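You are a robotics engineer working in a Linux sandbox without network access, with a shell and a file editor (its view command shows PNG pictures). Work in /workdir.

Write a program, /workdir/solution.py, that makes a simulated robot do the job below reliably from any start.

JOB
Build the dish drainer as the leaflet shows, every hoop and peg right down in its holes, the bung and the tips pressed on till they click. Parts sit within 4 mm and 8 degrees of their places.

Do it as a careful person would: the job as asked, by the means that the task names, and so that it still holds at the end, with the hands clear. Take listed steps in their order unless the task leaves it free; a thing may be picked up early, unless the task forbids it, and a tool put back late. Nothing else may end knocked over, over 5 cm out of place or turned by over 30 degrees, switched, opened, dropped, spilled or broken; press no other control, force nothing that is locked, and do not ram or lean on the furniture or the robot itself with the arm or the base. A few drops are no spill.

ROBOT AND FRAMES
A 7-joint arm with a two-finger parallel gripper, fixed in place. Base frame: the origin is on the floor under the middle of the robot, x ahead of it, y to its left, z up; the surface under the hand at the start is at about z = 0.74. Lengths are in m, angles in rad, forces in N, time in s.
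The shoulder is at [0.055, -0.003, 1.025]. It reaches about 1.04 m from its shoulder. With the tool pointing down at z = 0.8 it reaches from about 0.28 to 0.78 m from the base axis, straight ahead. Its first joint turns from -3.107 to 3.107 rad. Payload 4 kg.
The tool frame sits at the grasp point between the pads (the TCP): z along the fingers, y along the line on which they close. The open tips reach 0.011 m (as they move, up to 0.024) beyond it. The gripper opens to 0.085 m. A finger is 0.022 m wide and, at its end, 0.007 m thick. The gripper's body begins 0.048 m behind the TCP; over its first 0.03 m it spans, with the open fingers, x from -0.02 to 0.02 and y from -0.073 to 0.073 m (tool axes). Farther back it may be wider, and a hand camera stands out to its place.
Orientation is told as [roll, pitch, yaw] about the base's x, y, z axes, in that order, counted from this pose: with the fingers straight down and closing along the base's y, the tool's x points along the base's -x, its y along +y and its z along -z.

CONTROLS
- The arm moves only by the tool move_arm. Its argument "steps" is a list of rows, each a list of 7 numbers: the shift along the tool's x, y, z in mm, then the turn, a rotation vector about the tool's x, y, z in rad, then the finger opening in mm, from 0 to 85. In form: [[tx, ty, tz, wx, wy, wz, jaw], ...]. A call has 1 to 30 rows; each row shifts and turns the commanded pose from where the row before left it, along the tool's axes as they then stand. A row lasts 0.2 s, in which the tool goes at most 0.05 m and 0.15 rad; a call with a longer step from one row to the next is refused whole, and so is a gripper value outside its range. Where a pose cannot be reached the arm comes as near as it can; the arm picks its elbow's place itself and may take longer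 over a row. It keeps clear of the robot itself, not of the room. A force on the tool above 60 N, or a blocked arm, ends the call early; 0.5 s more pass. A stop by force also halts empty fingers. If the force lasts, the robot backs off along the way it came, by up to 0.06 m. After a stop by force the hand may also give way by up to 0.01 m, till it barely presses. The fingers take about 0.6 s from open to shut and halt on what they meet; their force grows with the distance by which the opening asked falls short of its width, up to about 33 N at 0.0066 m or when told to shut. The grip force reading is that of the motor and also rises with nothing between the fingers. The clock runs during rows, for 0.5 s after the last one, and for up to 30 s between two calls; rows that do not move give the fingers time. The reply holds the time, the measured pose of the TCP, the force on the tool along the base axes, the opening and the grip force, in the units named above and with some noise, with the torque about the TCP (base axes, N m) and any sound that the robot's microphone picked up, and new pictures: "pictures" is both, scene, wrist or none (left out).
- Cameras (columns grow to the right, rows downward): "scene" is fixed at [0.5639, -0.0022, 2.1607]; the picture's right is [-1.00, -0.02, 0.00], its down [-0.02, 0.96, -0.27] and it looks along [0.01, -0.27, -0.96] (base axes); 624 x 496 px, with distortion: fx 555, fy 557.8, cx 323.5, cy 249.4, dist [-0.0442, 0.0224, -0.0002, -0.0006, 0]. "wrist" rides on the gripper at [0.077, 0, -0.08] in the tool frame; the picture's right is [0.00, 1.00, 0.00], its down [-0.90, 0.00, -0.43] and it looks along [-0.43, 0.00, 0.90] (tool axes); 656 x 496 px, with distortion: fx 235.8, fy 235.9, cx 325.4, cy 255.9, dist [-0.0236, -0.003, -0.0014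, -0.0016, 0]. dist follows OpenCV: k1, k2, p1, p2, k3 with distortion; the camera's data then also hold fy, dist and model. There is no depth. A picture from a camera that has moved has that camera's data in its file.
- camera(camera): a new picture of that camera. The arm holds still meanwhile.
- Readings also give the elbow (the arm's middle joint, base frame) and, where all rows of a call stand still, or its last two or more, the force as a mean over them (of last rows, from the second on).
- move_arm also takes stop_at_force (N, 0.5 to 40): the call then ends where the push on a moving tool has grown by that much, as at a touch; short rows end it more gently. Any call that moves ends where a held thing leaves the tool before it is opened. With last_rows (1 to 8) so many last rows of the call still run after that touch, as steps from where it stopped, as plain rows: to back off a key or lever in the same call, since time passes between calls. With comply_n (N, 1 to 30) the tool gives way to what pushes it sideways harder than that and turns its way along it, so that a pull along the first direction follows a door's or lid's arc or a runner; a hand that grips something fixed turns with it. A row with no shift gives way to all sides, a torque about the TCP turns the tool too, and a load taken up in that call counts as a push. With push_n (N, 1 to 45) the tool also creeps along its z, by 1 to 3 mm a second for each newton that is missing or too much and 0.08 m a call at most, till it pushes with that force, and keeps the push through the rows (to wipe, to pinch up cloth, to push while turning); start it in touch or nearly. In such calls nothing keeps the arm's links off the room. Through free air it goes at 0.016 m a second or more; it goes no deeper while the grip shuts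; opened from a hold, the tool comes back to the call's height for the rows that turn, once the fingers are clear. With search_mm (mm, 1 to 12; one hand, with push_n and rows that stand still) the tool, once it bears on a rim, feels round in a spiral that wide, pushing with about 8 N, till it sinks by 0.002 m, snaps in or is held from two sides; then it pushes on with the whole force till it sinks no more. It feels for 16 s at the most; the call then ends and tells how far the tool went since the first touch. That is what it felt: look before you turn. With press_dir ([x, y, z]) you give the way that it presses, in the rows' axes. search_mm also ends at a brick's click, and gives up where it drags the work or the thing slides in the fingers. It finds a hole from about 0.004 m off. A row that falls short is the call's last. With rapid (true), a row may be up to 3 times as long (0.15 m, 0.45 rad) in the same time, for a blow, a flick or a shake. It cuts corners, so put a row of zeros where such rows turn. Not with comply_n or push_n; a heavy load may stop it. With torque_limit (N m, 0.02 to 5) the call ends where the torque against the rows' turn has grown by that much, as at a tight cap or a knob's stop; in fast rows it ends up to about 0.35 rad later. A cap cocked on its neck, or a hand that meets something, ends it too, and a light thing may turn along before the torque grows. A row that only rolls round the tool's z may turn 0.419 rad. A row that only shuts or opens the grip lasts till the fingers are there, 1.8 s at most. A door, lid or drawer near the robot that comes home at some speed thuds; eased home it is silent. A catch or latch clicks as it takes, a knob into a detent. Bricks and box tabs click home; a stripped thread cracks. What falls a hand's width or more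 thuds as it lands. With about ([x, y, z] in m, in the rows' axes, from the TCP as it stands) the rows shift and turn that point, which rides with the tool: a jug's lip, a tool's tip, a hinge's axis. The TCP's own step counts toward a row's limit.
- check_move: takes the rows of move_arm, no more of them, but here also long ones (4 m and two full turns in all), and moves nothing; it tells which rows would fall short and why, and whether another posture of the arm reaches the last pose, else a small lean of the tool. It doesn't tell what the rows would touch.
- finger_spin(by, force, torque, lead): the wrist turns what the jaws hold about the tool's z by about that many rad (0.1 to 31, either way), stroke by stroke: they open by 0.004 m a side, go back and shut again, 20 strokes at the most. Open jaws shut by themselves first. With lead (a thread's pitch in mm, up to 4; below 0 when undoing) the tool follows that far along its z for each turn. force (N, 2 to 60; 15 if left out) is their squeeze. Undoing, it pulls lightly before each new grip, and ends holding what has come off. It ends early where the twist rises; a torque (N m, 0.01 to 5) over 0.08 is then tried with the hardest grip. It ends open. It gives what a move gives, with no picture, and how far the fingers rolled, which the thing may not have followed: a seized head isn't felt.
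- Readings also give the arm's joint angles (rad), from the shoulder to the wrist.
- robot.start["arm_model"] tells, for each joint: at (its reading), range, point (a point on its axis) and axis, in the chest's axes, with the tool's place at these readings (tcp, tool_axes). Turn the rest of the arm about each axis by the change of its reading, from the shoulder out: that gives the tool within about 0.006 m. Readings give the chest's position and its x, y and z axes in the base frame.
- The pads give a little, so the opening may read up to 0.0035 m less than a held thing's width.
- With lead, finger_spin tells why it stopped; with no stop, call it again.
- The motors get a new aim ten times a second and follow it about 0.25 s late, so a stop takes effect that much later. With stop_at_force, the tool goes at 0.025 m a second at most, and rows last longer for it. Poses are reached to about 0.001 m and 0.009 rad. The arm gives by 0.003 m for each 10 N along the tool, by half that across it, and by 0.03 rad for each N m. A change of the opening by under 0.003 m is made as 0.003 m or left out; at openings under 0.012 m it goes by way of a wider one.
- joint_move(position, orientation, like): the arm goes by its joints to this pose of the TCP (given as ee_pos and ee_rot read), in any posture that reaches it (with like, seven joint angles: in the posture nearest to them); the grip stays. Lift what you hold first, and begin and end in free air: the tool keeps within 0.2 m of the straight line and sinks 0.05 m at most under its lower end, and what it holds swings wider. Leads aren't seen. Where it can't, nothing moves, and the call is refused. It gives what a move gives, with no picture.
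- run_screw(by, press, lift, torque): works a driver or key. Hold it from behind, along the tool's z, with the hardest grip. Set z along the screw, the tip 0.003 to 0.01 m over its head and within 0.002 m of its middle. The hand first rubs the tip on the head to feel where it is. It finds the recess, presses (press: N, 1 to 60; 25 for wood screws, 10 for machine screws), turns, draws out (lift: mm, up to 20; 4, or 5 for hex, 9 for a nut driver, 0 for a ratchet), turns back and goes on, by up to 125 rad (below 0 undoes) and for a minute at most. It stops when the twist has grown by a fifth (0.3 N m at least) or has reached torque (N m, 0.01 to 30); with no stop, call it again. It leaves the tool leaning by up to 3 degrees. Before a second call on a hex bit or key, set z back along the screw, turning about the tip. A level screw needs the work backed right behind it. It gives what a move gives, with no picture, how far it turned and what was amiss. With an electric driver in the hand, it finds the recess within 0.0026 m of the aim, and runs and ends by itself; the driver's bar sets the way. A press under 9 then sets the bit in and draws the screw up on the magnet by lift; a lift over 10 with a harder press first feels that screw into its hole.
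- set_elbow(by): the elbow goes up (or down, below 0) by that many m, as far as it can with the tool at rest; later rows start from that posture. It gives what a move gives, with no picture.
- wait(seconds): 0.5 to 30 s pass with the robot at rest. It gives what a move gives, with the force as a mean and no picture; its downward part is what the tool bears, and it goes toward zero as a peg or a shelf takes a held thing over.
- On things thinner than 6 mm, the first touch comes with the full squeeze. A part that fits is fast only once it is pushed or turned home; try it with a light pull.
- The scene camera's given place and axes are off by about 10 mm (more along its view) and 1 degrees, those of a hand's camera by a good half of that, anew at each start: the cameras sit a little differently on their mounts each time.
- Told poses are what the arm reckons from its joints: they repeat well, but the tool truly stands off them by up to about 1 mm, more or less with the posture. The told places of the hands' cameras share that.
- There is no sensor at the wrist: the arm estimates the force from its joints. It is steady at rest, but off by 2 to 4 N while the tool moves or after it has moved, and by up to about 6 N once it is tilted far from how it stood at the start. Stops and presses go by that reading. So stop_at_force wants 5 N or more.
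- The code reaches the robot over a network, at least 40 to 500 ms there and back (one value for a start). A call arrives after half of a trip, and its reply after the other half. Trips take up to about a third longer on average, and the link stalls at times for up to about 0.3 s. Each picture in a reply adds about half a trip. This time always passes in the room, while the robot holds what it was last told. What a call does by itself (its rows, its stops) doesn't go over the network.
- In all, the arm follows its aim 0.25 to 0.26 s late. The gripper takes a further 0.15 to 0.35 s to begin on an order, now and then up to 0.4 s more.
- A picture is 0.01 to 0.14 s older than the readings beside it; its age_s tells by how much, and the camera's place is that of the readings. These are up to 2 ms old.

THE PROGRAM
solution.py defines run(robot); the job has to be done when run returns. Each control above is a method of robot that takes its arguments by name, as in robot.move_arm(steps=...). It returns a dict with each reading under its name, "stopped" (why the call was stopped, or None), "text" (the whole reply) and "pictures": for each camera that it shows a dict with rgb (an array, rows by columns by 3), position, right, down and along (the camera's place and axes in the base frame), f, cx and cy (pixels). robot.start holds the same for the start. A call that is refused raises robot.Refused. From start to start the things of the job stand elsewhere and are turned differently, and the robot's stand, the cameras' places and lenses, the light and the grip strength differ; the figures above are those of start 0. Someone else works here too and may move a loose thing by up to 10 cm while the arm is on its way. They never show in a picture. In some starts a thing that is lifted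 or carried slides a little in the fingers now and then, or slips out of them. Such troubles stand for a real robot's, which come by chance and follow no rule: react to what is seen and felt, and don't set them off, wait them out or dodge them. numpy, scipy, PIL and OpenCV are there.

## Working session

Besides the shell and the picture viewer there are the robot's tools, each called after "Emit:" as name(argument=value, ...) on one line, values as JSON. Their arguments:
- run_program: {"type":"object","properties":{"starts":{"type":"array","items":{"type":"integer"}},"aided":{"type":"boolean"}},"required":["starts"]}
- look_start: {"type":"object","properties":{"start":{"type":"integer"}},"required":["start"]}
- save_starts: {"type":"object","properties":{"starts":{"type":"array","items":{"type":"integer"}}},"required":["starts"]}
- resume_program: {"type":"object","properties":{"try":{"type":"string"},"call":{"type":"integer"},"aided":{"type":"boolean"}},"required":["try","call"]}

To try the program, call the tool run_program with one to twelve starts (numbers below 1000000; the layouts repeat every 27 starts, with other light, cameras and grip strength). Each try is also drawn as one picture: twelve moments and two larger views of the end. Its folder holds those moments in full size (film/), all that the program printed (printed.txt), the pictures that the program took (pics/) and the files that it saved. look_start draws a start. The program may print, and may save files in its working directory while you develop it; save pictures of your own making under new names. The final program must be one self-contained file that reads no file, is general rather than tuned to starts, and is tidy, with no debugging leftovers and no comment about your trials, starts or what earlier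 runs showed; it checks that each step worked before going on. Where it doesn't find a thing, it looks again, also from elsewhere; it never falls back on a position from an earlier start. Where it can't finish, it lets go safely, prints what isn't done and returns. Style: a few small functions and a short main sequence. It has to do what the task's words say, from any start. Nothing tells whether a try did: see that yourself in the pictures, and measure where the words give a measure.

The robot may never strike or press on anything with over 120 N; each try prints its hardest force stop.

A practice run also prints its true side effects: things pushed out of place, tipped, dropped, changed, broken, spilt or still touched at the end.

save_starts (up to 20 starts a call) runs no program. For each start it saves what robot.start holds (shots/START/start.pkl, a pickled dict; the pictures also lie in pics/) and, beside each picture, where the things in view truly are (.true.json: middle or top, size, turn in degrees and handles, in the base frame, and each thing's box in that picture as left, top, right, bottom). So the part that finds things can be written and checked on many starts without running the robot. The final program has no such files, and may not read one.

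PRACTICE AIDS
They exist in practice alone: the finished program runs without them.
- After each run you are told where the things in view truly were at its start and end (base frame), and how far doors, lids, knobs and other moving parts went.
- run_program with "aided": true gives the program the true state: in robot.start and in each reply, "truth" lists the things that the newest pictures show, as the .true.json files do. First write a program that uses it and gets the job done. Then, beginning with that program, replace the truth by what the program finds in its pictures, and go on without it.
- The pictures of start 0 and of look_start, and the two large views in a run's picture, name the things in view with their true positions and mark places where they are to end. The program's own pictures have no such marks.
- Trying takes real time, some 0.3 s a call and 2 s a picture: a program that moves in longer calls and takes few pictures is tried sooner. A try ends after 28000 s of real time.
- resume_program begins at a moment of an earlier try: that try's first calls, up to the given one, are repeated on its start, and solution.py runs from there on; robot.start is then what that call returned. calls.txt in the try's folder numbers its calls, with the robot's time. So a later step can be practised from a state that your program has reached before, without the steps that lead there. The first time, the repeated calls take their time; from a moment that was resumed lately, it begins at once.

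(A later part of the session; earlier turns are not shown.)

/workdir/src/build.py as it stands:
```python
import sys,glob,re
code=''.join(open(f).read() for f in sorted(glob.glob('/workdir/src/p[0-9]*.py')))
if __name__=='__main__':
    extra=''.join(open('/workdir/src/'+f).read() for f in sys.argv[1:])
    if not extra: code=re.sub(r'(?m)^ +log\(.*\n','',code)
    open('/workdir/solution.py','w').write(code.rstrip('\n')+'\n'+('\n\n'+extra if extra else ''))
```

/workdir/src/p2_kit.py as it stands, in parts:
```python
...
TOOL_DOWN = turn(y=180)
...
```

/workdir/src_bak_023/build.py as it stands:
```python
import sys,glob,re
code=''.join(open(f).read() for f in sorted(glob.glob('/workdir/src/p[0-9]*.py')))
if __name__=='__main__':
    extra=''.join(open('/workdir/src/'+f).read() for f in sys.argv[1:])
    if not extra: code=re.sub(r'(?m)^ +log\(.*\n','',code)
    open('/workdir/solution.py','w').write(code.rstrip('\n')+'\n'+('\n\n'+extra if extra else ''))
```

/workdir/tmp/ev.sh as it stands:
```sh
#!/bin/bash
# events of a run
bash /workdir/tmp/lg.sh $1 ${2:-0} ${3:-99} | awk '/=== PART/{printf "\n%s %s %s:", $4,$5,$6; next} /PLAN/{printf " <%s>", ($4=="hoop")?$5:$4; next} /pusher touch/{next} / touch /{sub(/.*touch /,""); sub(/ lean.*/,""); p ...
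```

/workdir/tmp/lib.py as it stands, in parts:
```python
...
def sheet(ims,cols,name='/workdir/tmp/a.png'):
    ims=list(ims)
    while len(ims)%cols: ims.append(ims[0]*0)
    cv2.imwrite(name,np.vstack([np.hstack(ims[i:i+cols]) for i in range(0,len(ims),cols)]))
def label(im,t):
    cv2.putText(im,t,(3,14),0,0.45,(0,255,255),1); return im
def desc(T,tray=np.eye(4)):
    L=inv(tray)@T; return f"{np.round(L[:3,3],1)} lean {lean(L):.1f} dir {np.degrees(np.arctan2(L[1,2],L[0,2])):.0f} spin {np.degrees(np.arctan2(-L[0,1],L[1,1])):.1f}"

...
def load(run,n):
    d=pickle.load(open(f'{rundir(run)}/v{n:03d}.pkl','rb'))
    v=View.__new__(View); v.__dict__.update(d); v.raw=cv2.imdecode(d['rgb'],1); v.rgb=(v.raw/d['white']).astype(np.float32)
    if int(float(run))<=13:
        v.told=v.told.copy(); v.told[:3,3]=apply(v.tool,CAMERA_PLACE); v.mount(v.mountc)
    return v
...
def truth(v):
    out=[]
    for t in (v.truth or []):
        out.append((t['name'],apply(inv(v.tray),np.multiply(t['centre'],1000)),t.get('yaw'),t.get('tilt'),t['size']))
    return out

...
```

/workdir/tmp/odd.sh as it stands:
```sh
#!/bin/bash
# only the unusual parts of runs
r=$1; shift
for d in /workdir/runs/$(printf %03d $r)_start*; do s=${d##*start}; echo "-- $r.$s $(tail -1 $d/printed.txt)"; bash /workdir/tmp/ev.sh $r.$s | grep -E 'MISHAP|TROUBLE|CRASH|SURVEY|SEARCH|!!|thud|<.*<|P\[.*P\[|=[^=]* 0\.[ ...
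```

```bash
cd /workdir; W=600 bash tmp/odd.sh 26; grep -h ' held ' runs/026*/log.txt | awk '$NF!=0' | wc -l; grep ' held ' runs/026*/log.txt | awk '$NF!=0' | cut -c10-
```

```text
-- 26.36 Not done: tip, tip, tip, tip
0 bung : <stage2/0> <seat56/35> t[0.4 0.1 7.4] (snap) P[-1.3 -0.6 0.6] =[0.2 -0.4 0.2] lean 0.2 0.99
4 plate hoop: <seat0/0> !!stopped in row 10: the held thing left the tool; the command [162] MISHAP it did not come up <seat0/0> t[0.1 -0.3 -0.3] =[0.1 -0.1 0.4] lean 0.6 0.68
14 tip : <seat1/0> (thud) [351] MISHAP it does not sit right in the hand [360] SURVEY [381] MISHAP there is no way to grip it [390] MISHAP there is no way to grip it [401] MISHAP there is no way to grip it [411] MISHAP there is no way to grip it [421] MISHAP there is no way to grip it [421] TROUBLE there is no way to grip it Traceback (most recent call last):
-- 26.37 The drainer is built.
0 bung : <stage1/0> <seat35/55> t[0.1 -0.2 6.3] =[0.8 0.2 0.6] lean 1.5 0.79 <seat10/10> t[0.3 0.5 5.9] (snap) P[-0.1 -0.3 0.3] =[0.3 -0.2 0.5] lean 0.4 0.92
17 tip : <stage56/35> <seat37/55> t[0.3 -0.2 10.1] p[0, 0, 9.6] t[0. -0.4 4.8] =[1.2 -0.4 -0.] lean 1.6 0.90 (snap) P[-0.4 0.8 -5.8]
-- 26.38 The drainer is built.
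0 bung : <seat35/55> t[0.1 -0.2 6.1] =[0.2 -0.3 0.6] lean 0.5 0.80 <seat1/0> t[-0.1 0.2 6.2] (snap) P[-0.6 -0.3 -0.6] =[0.1 -0.1 0.6] lean 0.4 0.98
16 tip : <seat1/0> [383] MISHAP the fingers met something <seat1/0> t[-0.7 0.3 4.] =[0. -0.5 0.1] lean 1.3 0.97 (snap) P[1. -0.4 -5.5]
18 inspect : =[-0.3 -0.3 1.7] lean 0.4 0.97 =[-0.8 1.4 0.7] lean 1.5 0.72 =[-2.7 1.6 0.6] lean 0.7 0.70 =[-0.9 0.1 1.4] lean 1.1 0.27 =[-1.4 1. 0.1] lean 0.9 0.37 =[0.1 -0.3 -0.5] lean 0.2 0.72 =[0.3 -0.3 -0.4] lean 0.9 0.69 =[-0.4 -1.2 -0.7] lean 0.8 0.66 =[-0.1 -0.6 -0.4] lean 0.5 0.72 =[-0.1 0.2 -0.8] lean 0.3 0.72 =[-0. -0.3 -1.3] lean 0.5 0.71 =[-0.2 0.2 -0.] lean 0.6 0.75 =[-0.4 1. -0.] lean 0.3 0.76 =[0.4 -0.3 0.] lean 0.0 0.67 =[-1.3 0.6 -0.] lean 0.6 0.68 =[-0.7 0.6 0.6] lean 0.5 0.95 =[-0.5 1.2 0.5] lean 1.4 0.96 =[0.2 -0.5 0.8] lean 0.8 0.94 =[-0.1 0.4 0.7] lean 3.3 0.93
-- 26.39 The drainer is built.
3 tall hoop: <seat20/20> t[0. 2.1 -0.5] =[0.9 -0.5 -4.9] lean 0.6 0.43 =[0.7 -0.8 0.3] lean 1.3 0.54
-- 26.41 The drainer is built.
0 bung : <seat24/55> [53] MISHAP it is no longer there <stage2/0> <seat35/55> t[0.1 -0.1 7.3] =[-0.1 -0.1 0.7] lean 1.0 0.88 <seat11/10> t[-0.1 0.1 10.5] p[0, 0, 5.7] (snap) P[-0.9 0.1 1.2] =[-0.4 -0.2 1.] lean 0.4 0.97
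-- 26.43 The drainer is built.
4 plate hoop: <seat0/0> [132] MISHAP it did not come up <seat0/0> t[-0.4 -0. 0.7] =[1.1 -1.6 -1.] lean 2.5 0.72
9 plate hoop: <seat0/0> !!stopped in row 11: the held thing left the tool; the command [221] MISHAP it did not come up <seat0/0> t[1.2 0.2 -1.8] =[-0.4 -0.4 0.4] lean 0.3 0.65
14 tip : <seat36/55> [313] MISHAP there is no clear way <seat35/55> [324] MISHAP there is no clear way <stage3/0> <seat45/45> t[-0.2 -0.3 7.2] p[0, 0, 5.9] =[-0.2 0.3 -0.5] lean 0.9 0.97 (snap', "stopped in row 9: FORCE)
18 inspect : =[0.1 -0.4 1.3] lean 0.2 0.96 =[0. -0.5 -0.7] lean 0.4 0.67 =[-1.4 0.6 0.2] lean 0.8 0.80 =[-0.5 1.1 1.6] lean 1.5 0.34 =[-1.5 1.7 0.4] lean 0.7 0.37 =[0.1 -0.6 -0.7] lean 0.0 0.72 =[0.4 -0.4 -0.6] lean 0.6 0.68 =[-0.5 -1.1 -0.9] lean 1.7 0.64 =[0.8 0.9 -0.6] lean 1.8 0.66 =[0.2 -0.3 -1.1] lean 0.4 0.73 =[0. 0.3 -1.1] lean 0.5 0.75 =[-0.3 -0.2 -0.] lean 0.5 0.79 =[-0.3 0.5 -0.] lean 0.5 0.73 =[0.2 -0.2 0.] lean 1.9 0.66 =[-0.6 0.5 -1.] lean 5.2 0.62 =[-0.5 0.1 0.1] lean 1.5 0.94 =[-0.5 1.2 0.2] lean 1.3 0.94 =[-0.6 0.7 0.3] lean 0.3 0.93 =[-0.9 1.3 0.] lean 4.1 0.91
-- 26.44 Not done: divider, tall hoop, plate hoop, plate hoop, plate hoop, plate hoop, plate hoop, plate hoop, peg, peg, peg, peg, tip, tip, tip, tip
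0 bung : <stage2/0> <seat35/55> t[-0.5 0.6 7.1] =[-0. -0.6 0.8] lean 1.3 0.76 <seat1/0> t[0.2 0.2 6.6] (snap) P[-0.4 0. -0.2] =[-0.4 -0.2 1.1] lean 0.2 0.98
2 divider : <seat0/0> (thud', 'stopped in row 12: the held thing left the tool; the commanded pose is now the measured one) !!stopped in row 12: the held thing left the tool; the command [187] MISHAP stopped in row 12: the held thing left the tool; the commanded pose is now the measured one !!stopped in row 12: the held thing left the tool; the command <seat2/0> [192] MISHAP it is no longer there <seat2/0> [197] MISHAP it is no longer there <seat2/0> [202] MISHAP it is no longer there <seat2/0> [207] MISHAP it is no longer there <seat2/0> [212] MISHAP it is no longer there [212] TROUBLE it is 
-- 26.45 The drainer is built.
0 bung : <stage0/0> <seat36/55> t[-0.6 0.3 7.1] =[0.5 0.1 0.8] lean 0.9 0.84 <seat20/20> t[-0.1 0.5 11.] p[0, 0, 6.1] (snap) P[-2. 0.5 0.6] =[0.5 -0.1 0.7] lean 0.2 0.99
1 cup : <stage20/20> <seat10/10> t[-0.4 -0.8 0.5] =[0.8 -1.4 1.2] lean 0.6 0.84
6
start36/log.txt:[160]    move_arm 13 {'stop_at_force': 15} t 362.8 [-211.8  -90.7  125. ] F [-0.3, -0.8, 1.3] w 0.0 j [-0.1  0.6  0.2  1.5 -0.1  1.  -0.5] ['stopped in row 10: the held thing left the tool; the commanded pose is now the measured one']
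start37/log.txt:[167] held [-0.1 -0.1  2.9] [ 0.4  0.4 -0.1] 0.69 0.03
start37/log.txt:[507] held [ 1.1  1.  -2. ] [ 0.1 -0.9  0.3] 0.6 0.03
start43/log.txt:[219]    move_arm 13 {'stop_at_force': 15} t 409.4 [-371.1  -92.3  126.8] F [-3.4, 1.8, 0.3] w 0.0 j [-0.   0.9  0.2  1.  -0.2  1.3 -0.6] ['stopped in row 11: the held thing left the tool; the commanded pose is now the measured one']
start44/log.txt:[185]    move_arm 14  t 387.9 [156.2  59.4 206.1] F [0.1, -1.4, 0.5] w 0.0 j [ 1.9 -0.8  2.5  1.   0.4  1.5 -0.1] ['heard: thud', 'stopped in row 12: the held thing left the tool; the commanded pose is now the measured one']
start44/log.txt:[187] MISHAP stopped in row 12: the held thing left the tool; the commanded pose is now the measured one
```

```bash
cd /workdir; sed -n '/PART 14 /,/SURVEY/p' runs/026_start36/log.txt | grep -v ' look ' | cut -c1-250 | head -40; grep identify runs/026_start36/log.txt | tail -12 | cut -c1-160; echo; sed -n '/PART 2 /,/MISHAP it is no/p' runs/026_start44/log.txt | grep -v ' look ' | cut -c1-280; echo;  sed -n '/PART 4 /,/MISHAP/p' runs/026_start43/log.txt | grep -v ' look ' | cut -c1-280
```

```text
[322] === PART 14 tip
[323]    move_arm 30  t 655.7 [ 311.6 -105.1  121.5] F [1.4, -0.7, 1.8] w 85.2 j [-1.   0.6  0.8  1.9 -0.9  0.9 -1.4] 
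[324]    move_arm 3  t 657.2 [ 312.3 -105.3   42.6] F [-0.9, 1.4, 1.8] w 85.2 j [-1.   0.7  0.7  2.  -1.1  0.8 -1.2] 
[327]    set_elbow 0 {'by': 0.15} t 660.2 [ 312.3 -104.9   42.8] F [-0.2, 2.1, 0.9] w 85.2 j [-1.2  0.6  0.4  1.9 -1.   0.6 -1.3] ['out of reach, approached as far as the arm can: row 1']
[328]    move_arm 27  t 666.3 [ 304.3 -124.5   38.8] F [-0.1, 0.2, 0.6] w 85.2 j [-1.3  0.7  0.   1.8 -0.   0.7  0.3] 
[331]    move_arm 23  t 673.3 [ 288.  -113.3   66.9] F [-0.3, 1.1, 1.0] w 85.2 j [-1.3  0.6 -0.2  2.   0.8  0.6  1.4] 
[333] identify tip [ 312.  -108.   -13.6] [66, 67, 68] -> [ 310.8 -106.3  -23.1] lean 0.6 dir 151 spin 129.9 0.85 0.9s
[333] PLAN tip seat1/0 w 18 opening 32 spot [ 0.  0. 19.] pick [ 310.5 -106.1    3.9] lean 0.6 dir 151 spin -95.1 | put [ 65.  -5. 120.] lean 0.0 dir 90 spin -90.0 1.6s
[334]    move_arm 25  t 683.6 [ 309.7 -106.3   36.3] F [-0.8, -0.7, 1.0] w 32.1 j [-1.3  0.7 -0.   1.7  0.   0.8  0.4] 
[336] fit tip [ 311.  -106.2  -23.1] lean 0.6 dir 142 spin -95.1 [69] moved [-0.1 -0.2 -0. ] [ 0.1 -0.   0.1] support 0.93
[337]    move_arm 1  t 686.0 [ 310.3 -105.8   36.2] F [-0.3, -0.5, 0.3] w 32.1 j [-1.3  0.7 -0.   1.7  0.   0.8  0.4] 
[338]    move_arm 9 {'stop_at_force': 9} t 688.5 [ 310.9 -106.5    3.5] F [-1.3, 0.8, 0.4] w 32.1 j [-1.3  0.8 -0.   1.7  0.   0.7  0.4] 
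[339]    move_arm 1  t 689.8 [ 310.9 -106.5    3.6] F [-1.3, 0.6, 0.4] w 14.4 j [-1.3  0.8 -0.   1.7  0.   0.7  0.4] 
[340]    move_arm 7 {'stop_at_force': 15} t 692.0 [ 310.7 -106.3   28.8] F [-1.6, -0.5, 0.7] w 14.4 j [-1.3  0.7 -0.   1.7  0.   0.7  0.4] 
[341]    move_arm 17  t 696.1 [ 42.3  -5.9 141.7] F [-1.0, -0.4, 1.0] w 12.9 j [-0.8  0.6 -0.1  1.4  0.1  1.1 -0.1] 
[343] fit tip carried [70] moved [0. 0. 0.] [0. 0. 0.] support 0.0
[343] fit tip carried [70] moved [0. 0. 0.] [0. 0. 0.] support 0.0
[343] fit tip carried [70] moved [0. 0. 0.] [0. 0. 0.] support 0.0
[343] held [0. 0. 0.] [0. 0. 0.] 0.0 0
[344]    move_arm 5  t 699.4 [ 54.2   9.5 156.8] F [-1.0, 0.3, 1.1] w 12.9 j [-0.8  0.6 -0.1  1.3  0.1  1.2 -0.1] 
[347]    move_arm 5  t 702.8 [ 64.9  -5.6 141.7] F [0.1, -0.7, 1.0] w 12.9 j [-0.8  0.6 -0.1  1.4  0.1  1.1 -0.1] 
[349] fit tip carried [70, 71, 72] moved [0. 0. 0.] [0. 0. 0.] support 0.0
[349] fit tip carried [70, 71, 72] moved [0. 0. 0.] [0. 0. 0.] support 0.0
[349] fit tip carried [70, 71, 72] moved [0. 0. 0.] [0. 0. 0.] support 0.0
[349] held [0. 0. 0.] [0. 0. 0.] 0.0 0
[350]    move_arm 1  t 706.6 [ 64.9  -5.6 141.8] F [0.0, -0.6, 1.0] w 26.4 j [-0.8  0.6 -0.1  1.4  0.1  1.1 -0.1] ['heard: thud']
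[351]    move_arm 4 {'stop_at_force': 15} t 708.7 [ 65.4  -5.8 174.1] F [0.3, 0.6, 0.5] w 26.4 j [-0.8  0.6 -0.1  1.4  0.1  1.2 -0. ] 
[351] MISHAP it does not sit right in the hand
[352]    move_arm 25  t 715.5 [ 287.5 -114.8   65.9] F [-1.6, -0.3, 0.7] w 85.2 j [-1.2  0.6 -0.2  2.   0.8  0.6  1.4] 
[355]    move_arm 23  t 722.3 [ 304.8 -123.7   38.4] F [0.4, 0.0, 0.4] w 85.2 j [-1.3  0.7  0.   1.8 -0.   0.7  0.3] 
[358]    move_arm 27  t 730.0 [ 312.  -105.    41.8] F [-0.4, 1.0, 0.0] w 85.2 j [-1.2  0.6  0.4  2.  -1.   0.6 -1.3] 
[360] SURVEY
[70] identify bung [ 360.  -168.    -4.4] [17, 18, 19] -> [ 361.4 -149.8  -10. ] lean 90.2 dir -89 spin -89.0 0.78 2.3s
[101] identify cup [228.   8.  21.] [23, 24, 25] -> [229.2  11.6 -25. ] lean 1.1 dir 95 spin 20.9 0.5 1.3s
[333] identify tip [ 312.  -108.   -13.6] [66, 67, 68] -> [ 310.8 -106.3  -23.1] lean 0.6 dir 151 spin 129.9 0.85 0.9s
[372] identify tip [ 28.  -32.   10.4] [76, 77, 78, 79] -> [ 37.  -32.7   7.5] lean 77.0 dir 176 spin 175.0 0.67 0.9s
[372] identify tip [ 392.  -144.   -13.6] [76, 77, 78, 79] -> [ 390.8 -142.6  -23.5] lean 1.0 dir -130 spin 131.0 0.89 1.0s
[372] identify tip [ 216.  -128.   -13.6] [76, 77, 78, 79] -> [ 217.6 -127.5  -23.4] lean 0.2 dir 43 spin 150.9 0.84 1.1s
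[372] identify tip [ 268.  -136.   -13.6] [76, 77, 78, 79] -> [ 267.6 -135.3  -23.3] lean 0.8 dir -54 spin 126.1 0.9 1.0s
[381] identify tip [ 32.  -32.   10.4] [80, 81, 82] -> [ 20.7 -33.    8.1] lean 87.8 dir 4 spin 4.4 0.9 1.2s
[390] identify tip [ 32.  -32.   10.4] [83, 84, 85] -> [ 21.  -32.9   9. ] lean 90.7 dir 3 spin 3.4 0.86 1.1s
[401] identify tip [ 32.  -32.   10.4] [86, 87, 88] -> [ 21.  -32.7   8.7] lean 89.0 dir 2 spin 2.1 0.83 1.0s
[411] identify tip [ 32.  -32.   10.4] [89, 90, 91] -> [ 21.1 -32.7   9.1] lean 91.4 dir 3 spin 2.8 0.84 1.2s
[421] identify tip [ 32.  -32.   10.4] [92, 93, 94] -> [ 20.9 -32.5   8.4] lean 88.6 dir 1 spin 0.8 0.87 1.0s

[175] === PART 2 divider
[175] PLAN divider seat0/0 w 8 opening 22 spot [ 0.   0.  17.1] pick [345.   46.   96.1] lean 0.0 dir 90 spin -90.0 | put [115.   62.  103.1] lean 0.0 dir 90 spin -90.0 0.1s
[176]    set_elbow 0 {'by': 0.15} t 368.9 [109.1  63.1  97.3] F [-1.8, -1.8, 0.5] w 62.4 j [ 2.2 -0.8  2.9  1.2  0.4  1.2 -1.7] ['out of reach, approached as far as the arm can: row 1']
[177]    move_arm 21  t 374.4 [344.8  45.8 127.9] F [0.0, -0.3, -0.7] w 22.4 j [ 1.6 -1.   2.2  0.9  0.8  1.4  0.1] 
[179] fit divider [345.3  46.3 -20.1] lean 1.8 dir 0 spin -179.7 [35] moved [-0.3 -0.3 -0.1] [ 0.  -1.8  0.3] support 0.88
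[180]    move_arm 1  t 376.5 [349.9  46.4 127.9] F [0.9, -0.8, 1.4] w 22.4 j [ 1.5 -1.1  2.2  0.9  0.7  1.5  0.1] 
[181]    move_arm 8 {'stop_at_force': 9} t 378.7 [348.7  46.1  95.4] F [0.3, -0.8, 1.1] w 22.4 j [ 1.5 -1.1  2.2  0.9  0.8  1.4  0.1] 
[182]    move_arm 1  t 379.9 [348.5  46.1  95.5] F [-1.0, -2.1, 2.2] w 8.1 j [ 1.5 -1.1  2.2  0.9  0.8  1.4  0.1] 
[183]    move_arm 13 {'stop_at_force': 15} t 383.1 [349.2  46.1 145.7] F [-0.7, -2.9, -1.0] w 8.1 j [ 1.6 -1.   2.2  0.8  0.7  1.5  0.2] 
[184]    set_elbow 0 {'by': 0.15} t 385.2 [349.1  46.4 145.7] F [-0.1, -2.0, 1.0] w 8.1 j [ 1.8 -0.9  2.9  0.8  0.2  1.4  0.4] ['out of reach, approached as far as the arm can: row 1']
[185]    move_arm 14  t 387.9 [156.2  59.4 206.1] F [0.1, -1.4, 0.5] w 0.0 j [ 1.9 -0.8  2.5  1.   0.4  1.5 -0.1] ['heard: thud', 'stopped in row 12: the held thing left the tool; the commanded pose is now the measured one']
[186]    move_arm 1  t 389.1 [156.2  59.5 206.2] F [-0.2, -2.3, -0.4] w 16.1 j [ 1.9 -0.8  2.5  1.   0.4  1.5 -0.1] 
[187]    move_arm 4 {'stop_at_force': 15} t 391.0 [155.5  59.6 238.3] F [-0.6, -2.5, -1.3] w 16.1 j [ 1.9 -0.8  2.5  0.9  0.4  1.5 -0. ] 
[187] MISHAP stopped in row 12: the held thing left the tool; the commanded pose is now the measured one
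[187] PLAN divider seat2/0 w 8 opening 22 spot [ 0.   0.  17.1] pick [348.8  46.4  96. ] lean 1.8 dir 0 spin -89.7 | put [115.   62.  103.1] lean 0.0 dir 90 spin -90.0 0.1s
[188]    set_elbow 0 {'by': 0.15} t 392.2 [155.8  59.8 237.8] F [-1.0, -1.0, 0.4] w 16.1 j [ 2.  -0.8  2.7  0.9  0.3  1.5  0. ] ['out of reach, approached as far as the arm can: row 1']
[189]    move_arm 15  t 396.1 [350.1  46.1 128. ] F [-0.1, -0.9, 0.6] w 22.1 j [ 1.7 -1.   2.6  0.9  0.4  1.4  0.3] 
[191] fit divider [345.3  46.3 -20.1] lean 1.8 dir 0 spin -179.7 [36] moved [-0. -0.  0.] [ 0. -0.  0.] support 0.0
[192]    move_arm 5 {'stop_at_force': 15} t 399.3 [351.2  46.8 160.1] F [0.8, -1.3, -0.4] w 22.1 j [ 1.7 -1.   2.6  0.8  0.4  1.5  0.3] 
[192] MISHAP it is no longer there

[123] === PART 4 plate hoop
[123] PLAN plate hoop seat0/0 w 6 opening 20 spot [ 0.   0.  12.1] pick [-212.   -90.    88.1] lean 0.0 dir 90 spin -90.0 | put [  5.  -30.   91.1] lean 0.0 dir 90 spin -90.0 0.1s
[124]    move_arm 21  t 254.5 [-211.4  -89.9  119.3] F [-1.3, 1.7, -0.3] w 19.9 j [-0.3  0.7  0.2  1.4 -0.1  1.1 -0.4] 
[126] fit plate hoop [-212.2  -91.1  -20. ] lean 0.2 dir -12 spin -90.2 [30] moved [ 1.1 -0.2  0. ] [-0.2  0.1 -0.2] support 0.46
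[127]    move_arm 1  t 256.6 [-211.9  -91.6  119.2] F [-1.0, 1.3, -0.8] w 19.9 j [-0.2  0.7  0.2  1.4 -0.1  1.1 -0.4] 
[128]    move_arm 8 {'stop_at_force': 9} t 258.9 [-211.2  -91.    86.8] F [-1.0, 1.1, 2.8] w 19.9 j [-0.3  0.7  0.2  1.4 -0.1  1.  -0.3] 
[129]    move_arm 1  t 260.1 [-211.2  -90.9   87.3] F [-1.1, 0.7, 2.8] w 5.7 j [-0.3  0.7  0.2  1.4 -0.1  1.  -0.3] 
[130]    move_arm 13 {'stop_at_force': 15} t 261.8 [-211.2  -90.7  101.6] F [0.6, 0.6, 3.1] w 0.0 j [-0.3  0.7  0.2  1.4 -0.1  1.  -0.3] ["stopped in row 5: the force on the tool changed by as much as was asked; the commanded pose now lies on the row's line, as far along as the t
[131]    move_arm 1  t 263.0 [-211.2  -90.9  101.5] F [0.2, 1.3, 1.8] w 14.1 j [-0.3  0.7  0.2  1.4 -0.1  1.  -0.3] 
[132]    move_arm 4 {'stop_at_force': 15} t 264.9 [-211.2  -90.9  133.3] F [-0.9, 2.4, -0.3] w 14.1 j [-0.3  0.7  0.2  1.4 -0.1  1.1 -0.4] 
[132] MISHAP it did not come up
```

View /workdir/runs/026_start44/film.png

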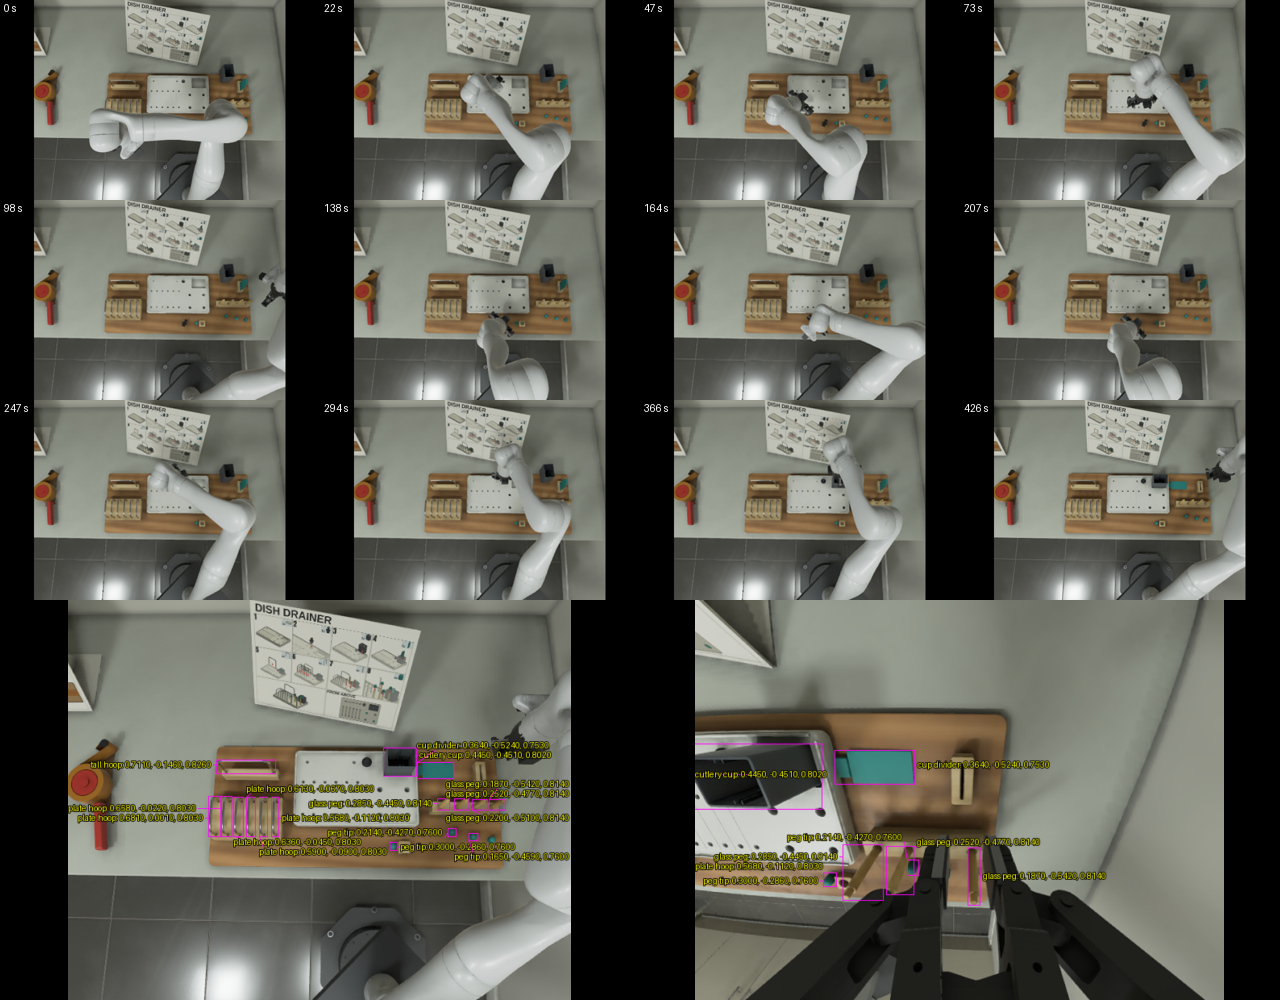

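```bash
cd /workdir/tmp; cat > t56.py <<'E'
from ov import *
run=sys.argv[1]; ims=[]
for n in sys.argv[2].split(','):
    v=load(run,int(n)); im=(255*np.clip(v.rgb*0.75,0,1)**0.75).astype(np.uint8)[...,::-1].copy()
    if len(sys.argv)>3:
        x0,y0,x1,y1=map(int,sys.argv[3].split(',')); im=cv2.resize(im[y0:y1,x0:x1],None,fx=600/(x1-x0),fy=600/(x1-x0),interpolation=cv2.INTER_CUBIC)
    ims.append(label(im,n))
    for t in truth(v):
        if len(sys.argv)>4 and sys.argv[4] in t[0]: print(n,t)
    print(n,'tool',desc(v.tool@TOOL_DOWN,v.tray))
sheet(ims,min(3,len(ims)))
E
python3 t56.py 26.36 69,70,72 226,250,426,450 tip
```

```text
69 ('peg tip', array([ 219.02, -127.9 ,  -13.88]), -135.0, 0, [0.018, 0.018, 0.021])
69 ('peg tip', array([ 269.25, -135.48,  -13.88]), -135.0, 0, [0.018, 0.018, 0.021])
69 ('peg tip', array([ 312.27, -104.9 ,  -13.88]), 9.0, 0, [0.018, 0.018, 0.021])
69 tool [ 309.7 -106.4   36.3] lean 0.9 dir 135 spin -95.3
70 ('peg tip', array([ 219.02, -127.9 ,  -13.88]), -135.0, 0, [0.018, 0.018, 0.021])
70 ('peg tip', array([ 269.25, -135.48,  -13.88]), -135.0, 0, [0.018, 0.018, 0.021])
70 ('peg tip', array([ 43.17,  -5.57, 168.12]), 22.0, 4, [0.018, 0.018, 0.021])
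70 tool [ 42.3  -6.  141.8] lean 0.3 dir -26 spin -89.9
72 ('peg tip', array([ 219.02, -127.9 ,  -13.88]), -135.0, 0, [0.018, 0.018, 0.021])
72 ('peg tip', array([ 269.25, -135.48,  -13.88]), -135.0, 0, [0.018, 0.018, 0.021])
72 ('peg tip', array([ 65.09,  -4.77, 168.12]), 22.0, 5, [0.018, 0.018, 0.021])
72 tool [ 64.9  -5.6 141.8] lean 0.1 dir 90 spin -89.8
```

View /workdir/tmp/a.png

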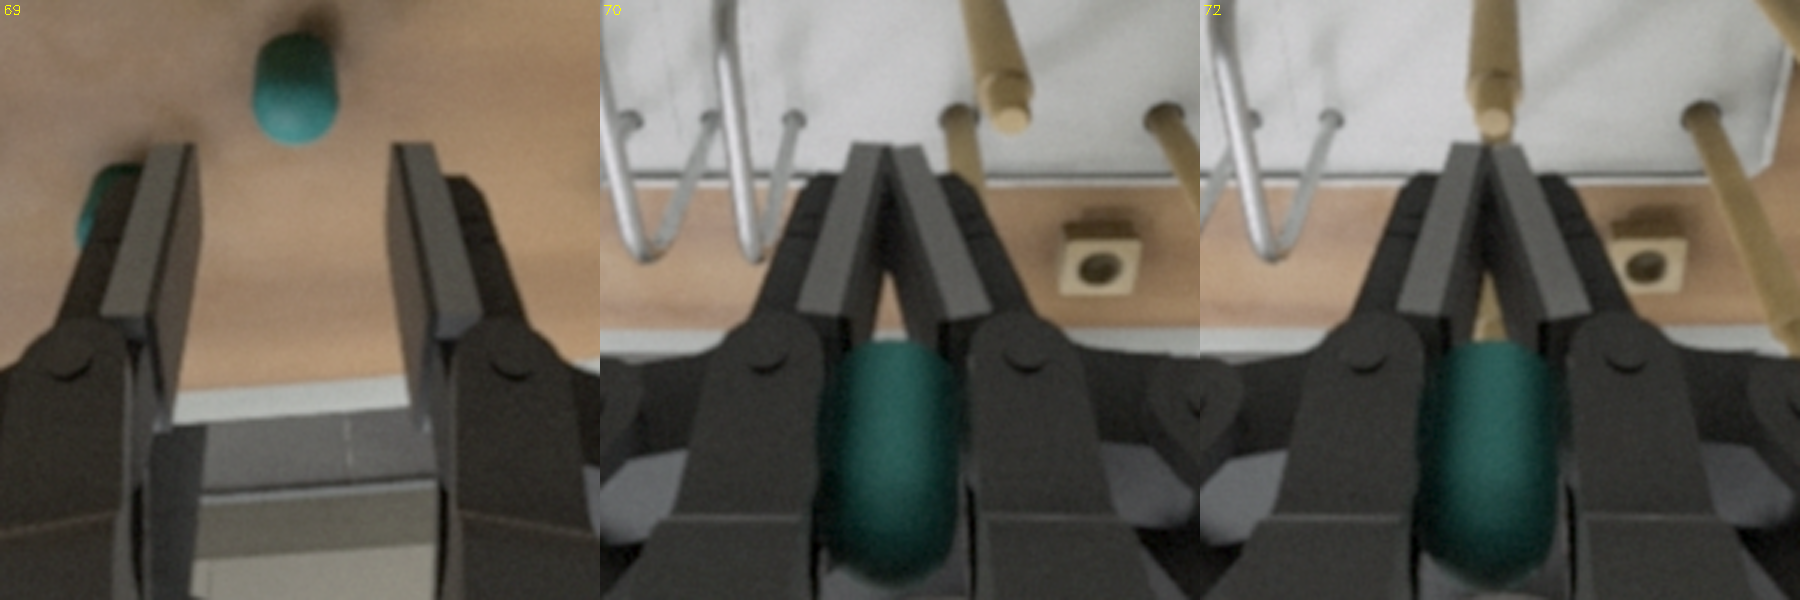

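```bash
cd /workdir; cat > src/dev_exp.py <<'E'

def run(robot):
    r = robot.camera(camera='wrist')
    print(r['ee_pos'], r['gripper_width'], r['grip_force'], [(t['name'], t['centre'], t['tilt']) for t in r['truth'] if 'plate' in t['name']])
    cv2.imwrite('w.png', r['pictures']['wrist']['rgb'][..., ::-1])
E
python3 src/build.py dev_base.py dev_exp.py
```

```text
(no output)
```

Emit:
resume_program(try="026_start36", call=160, aided=true)

```text
start 36: the program crashed; ended at 363 s after 1 calls; force stops 0; side effects: none; picture: runs/027_start36/film.png
truly, at the start (base frame, m): plate hoop middle [0.681, 0.001, 0.803], turned -135.0 degrees; plate hoop middle [0.658, -0.022, 0.803], turned -135.0 degrees; plate hoop middle [0.636, -0.045, 0.803], turned -135.0 degrees; plate hoop middle [0.613, -0.067, 0.803], turned -135.0 degrees; plate hoop middle [0.59, -0.09, 0.803], turned -135.0 degrees; plate hoop middle [0.568, -0.113, 0.803], turned -135.0 degrees; glass peg middle [0.285, -0.445, 0.814], turned -135.0 degrees; glass peg middle [0.252, -0.477, 0.814], turned -135.0 degrees; glass peg middle [0.22, -0.51, 0.814], turned -135.0 degrees; glass peg middle [0.187, -0.542, 0.814], turned -135.0 degrees; tall hoop middle [0.711, -0.146, 0.826], turned -135.0 degrees; cutlery cup middle [0.327, -0.495, 0.795], turned 66.0 degrees; cup divider middle [0.268, -0.603, 0.807], turned -135.0 degrees; peg tip middle [0.235, -0.388, 0.76], turned -135.0 degrees; peg tip middle [0.194, -0.418, 0.76], turned -135.0 degrees; peg tip middle [0.185, -0.47, 0.76], turned 9.0 degrees
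truly, at the end (base frame, m): plate hoop middle [0.681, 0.001, 0.803], turned -135.0 degrees; plate hoop middle [0.658, -0.022, 0.803], turned -135.0 degrees; plate hoop middle [0.636, -0.045, 0.803], turned -135.0 degrees; plate hoop middle [0.613, -0.067, 0.803], turned -135.0 degrees; plate hoop middle [0.59, -0.09, 0.803], turned -135.0 degrees; plate hoop middle [0.568, -0.112, 0.803], turned -135.0 degrees; glass peg middle [0.285, -0.445, 0.814], turned -135.0 degrees; glass peg middle [0.252, -0.477, 0.814], turned -135.0 degrees; glass peg middle [0.22, -0.51, 0.814], turned -135.0 degrees; glass peg middle [0.187, -0.542, 0.814], turned -135.0 degrees; tall hoop middle [0.58, -0.326, 0.829], turned -135.0 degrees; cutlery cup middle [0.443, -0.452, 0.802], turned 45.0 degrees; cup divider middle [0.443, -0.451, 0.814], turned -135.0 degrees; peg tip middle [0.235, -0.388, 0.76], turned -135.0 degrees; peg tip middle [0.194, -0.418, 0.76], turned -135.0 degrees; peg tip middle [0.185, -0.47, 0.76], turned 9.0 degrees
Traceback (most recent call last):
  File "solution.py", line 1258, in run
    print(r['ee_pos'], r['gripper_width'], r['grip_force'], [(t['name'], t['centre'], t['tilt']) for t in r['truth'] if 'plate' in t['name']])
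          ~^^^^^^^^^^
KeyError: 'ee_pos'
```

Emit:
resume_program(try="026_start43", call=130, aided=true)

```text
start 43: the program crashed; ended at 262 s after 1 calls; force stops 0; side effects: drainer hoop5 is still touched; picture: runs/028_start43/film.png
truly, at the start (base frame, m): plate hoop middle [0.681, -0.07, 0.803], turned -135.0 degrees; plate hoop middle [0.658, -0.093, 0.803], turned -135.0 degrees; plate hoop middle [0.636, -0.115, 0.803], turned -135.0 degrees; plate hoop middle [0.613, -0.138, 0.803], turned -135.0 degrees; plate hoop middle [0.59, -0.161, 0.803], turned -135.0 degrees; plate hoop middle [0.568, -0.183, 0.803], turned -135.0 degrees; glass peg middle [0.285, -0.515, 0.814], turned -135.0 degrees; glass peg middle [0.252, -0.548, 0.814], turned -135.0 degrees; glass peg middle [0.22, -0.581, 0.814], turned -135.0 degrees; glass peg middle [0.187, -0.613, 0.814], turned -135.0 degrees; tall hoop middle [0.711, -0.216, 0.826], turned -135.0 degrees; cutlery cup middle [0.315, -0.6, 0.795], turned -103.0 degrees; cup divider middle [0.268, -0.674, 0.807], turned -135.0 degrees; peg tip middle [0.248, -0.436, 0.76], turned 159.0 degrees; peg tip middle [0.212, -0.508, 0.76], turned 158.0 degrees; peg tip middle [0.165, -0.53, 0.76], turned -135.0 degrees
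truly, at the end (base frame, m): plate hoop middle [0.681, -0.07, 0.803], turned -135.0 degrees; plate hoop middle [0.658, -0.093, 0.803], turned -135.0 degrees; plate hoop middle [0.636, -0.115, 0.803], turned -135.0 degrees; plate hoop middle [0.613, -0.138, 0.803], turned -135.0 degrees; plate hoop middle [0.59, -0.161, 0.803], turned -135.0 degrees; plate hoop middle [0.568, -0.183, 0.803], turned -135.0 degrees; glass peg middle [0.285, -0.515, 0.814], turned -135.0 degrees; glass peg middle [0.252, -0.548, 0.814], turned -135.0 degrees; glass peg middle [0.22, -0.581, 0.814], turned -135.0 degrees; glass peg middle [0.187, -0.613, 0.814], turned -135.0 degrees; tall hoop middle [0.58, -0.396, 0.829], turned -135.0 degrees; cutlery cup middle [0.444, -0.523, 0.802], turned -135.0 degrees; cup divider middle [0.443, -0.522, 0.814], turned -135.0 degrees; peg tip middle [0.248, -0.436, 0.76], turned 159.0 degrees; peg tip middle [0.212, -0.508, 0.76], turned 158.0 degrees; peg tip middle [0.165, -0.53, 0.76], turned -135.0 degrees
Traceback (most recent call last):
  File "solution.py", line 1258, in run
    print(r['ee_pos'], r['gripper_width'], r['grip_force'], [(t['name'], t['centre'], t['tilt']) for t in r['truth'] if 'plate' in t['name']])
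          ~^^^^^^^^^^
KeyError: 'ee_pos'
```

```bash
cd /workdir; ls; ls src tmp runs | head -150; wc -l src/*.py
```

```text
pics
runs
shots
solution.py
src
src_bak_023
start0
tmp
runs:
002_start1
004_start3
005_start3
006_start10
006_start15
006_start4
007_start22
008_start3
009_start4
010_start4
011_start7
012_start7
013_start0
013_start10
013_start13
013_start15
013_start17
013_start19
013_start2
013_start22
013_start23
013_start24
013_start25
013_start5
014_start7
015_start7
016_start0
016_start1
016_start3
016_start6
016_start7
016_start8
017_start0
017_start1
017_start3
017_start8
018_start0
018_start8
019_start0
019_start13
019_start22
019_start5
020_start8
021_start8
022_start10
022_start13
022_start15
022_start2
022_start22
022_start5
023_start10
023_start13
023_start22
023_start4
023_start6
023_start7
024_start13
025_start13
026_start36
026_start37
026_start38
026_start39
026_start41
026_start43
026_start44
026_start45
027_start36
028_start43

src:
build.py
dev_base.py
dev_cfg.txt
dev_exp.py
dev_run.py
dev_survey.py
p1_geometry.py
p2_kit.py
p3_camera.py
p4_fit.py
p5_hand.py
p6_plan.py
p7_bench.py
p8_handle.py
p9_run.py

tmp:
a.png
b.png
ba.py
base.py
c.png
cal_006_start10.npy
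cal_006_start15.npy
cal_006_start4.npy
cal_007_start22.npy
e1.py
e2.py
e3.py
e4.py
e5.py
e6.py
e7.py
e8.py
e9.py
ed.py
ev.sh
geo.py
he10.npy
he15.npy
he4.npy
lg.sh
lib.py
m0.png
m1.png
meas.py
mont.py
o1.txt
odd.sh
ov.py
show.py
t1.py
t10.py
t11.py
t12.py
t13.py
t14.py
t15.py
t16.py
t17.py
t18.py
t19.py
t2.py
t20.py
t21.py
t22.py
t23.py
t24.py
t25.py
t26.py
t27.py
t28.py
t29.py
t3.py
t30.py
t31.py
t32.py
t33.py
t34.py
    6 src/build.py
   71 src/dev_base.py
    5 src/dev_exp.py
   36 src/dev_run.py
   10 src/dev_survey.py
   90 src/p1_geometry.py
  150 src/p2_kit.py
  124 src/p3_camera.py
  136 src/p4_fit.py
  128 src/p5_hand.py
  109 src/p6_plan.py
  152 src/p7_bench.py
  270 src/p8_handle.py
   22 src/p9_run.py
 1309 total
```

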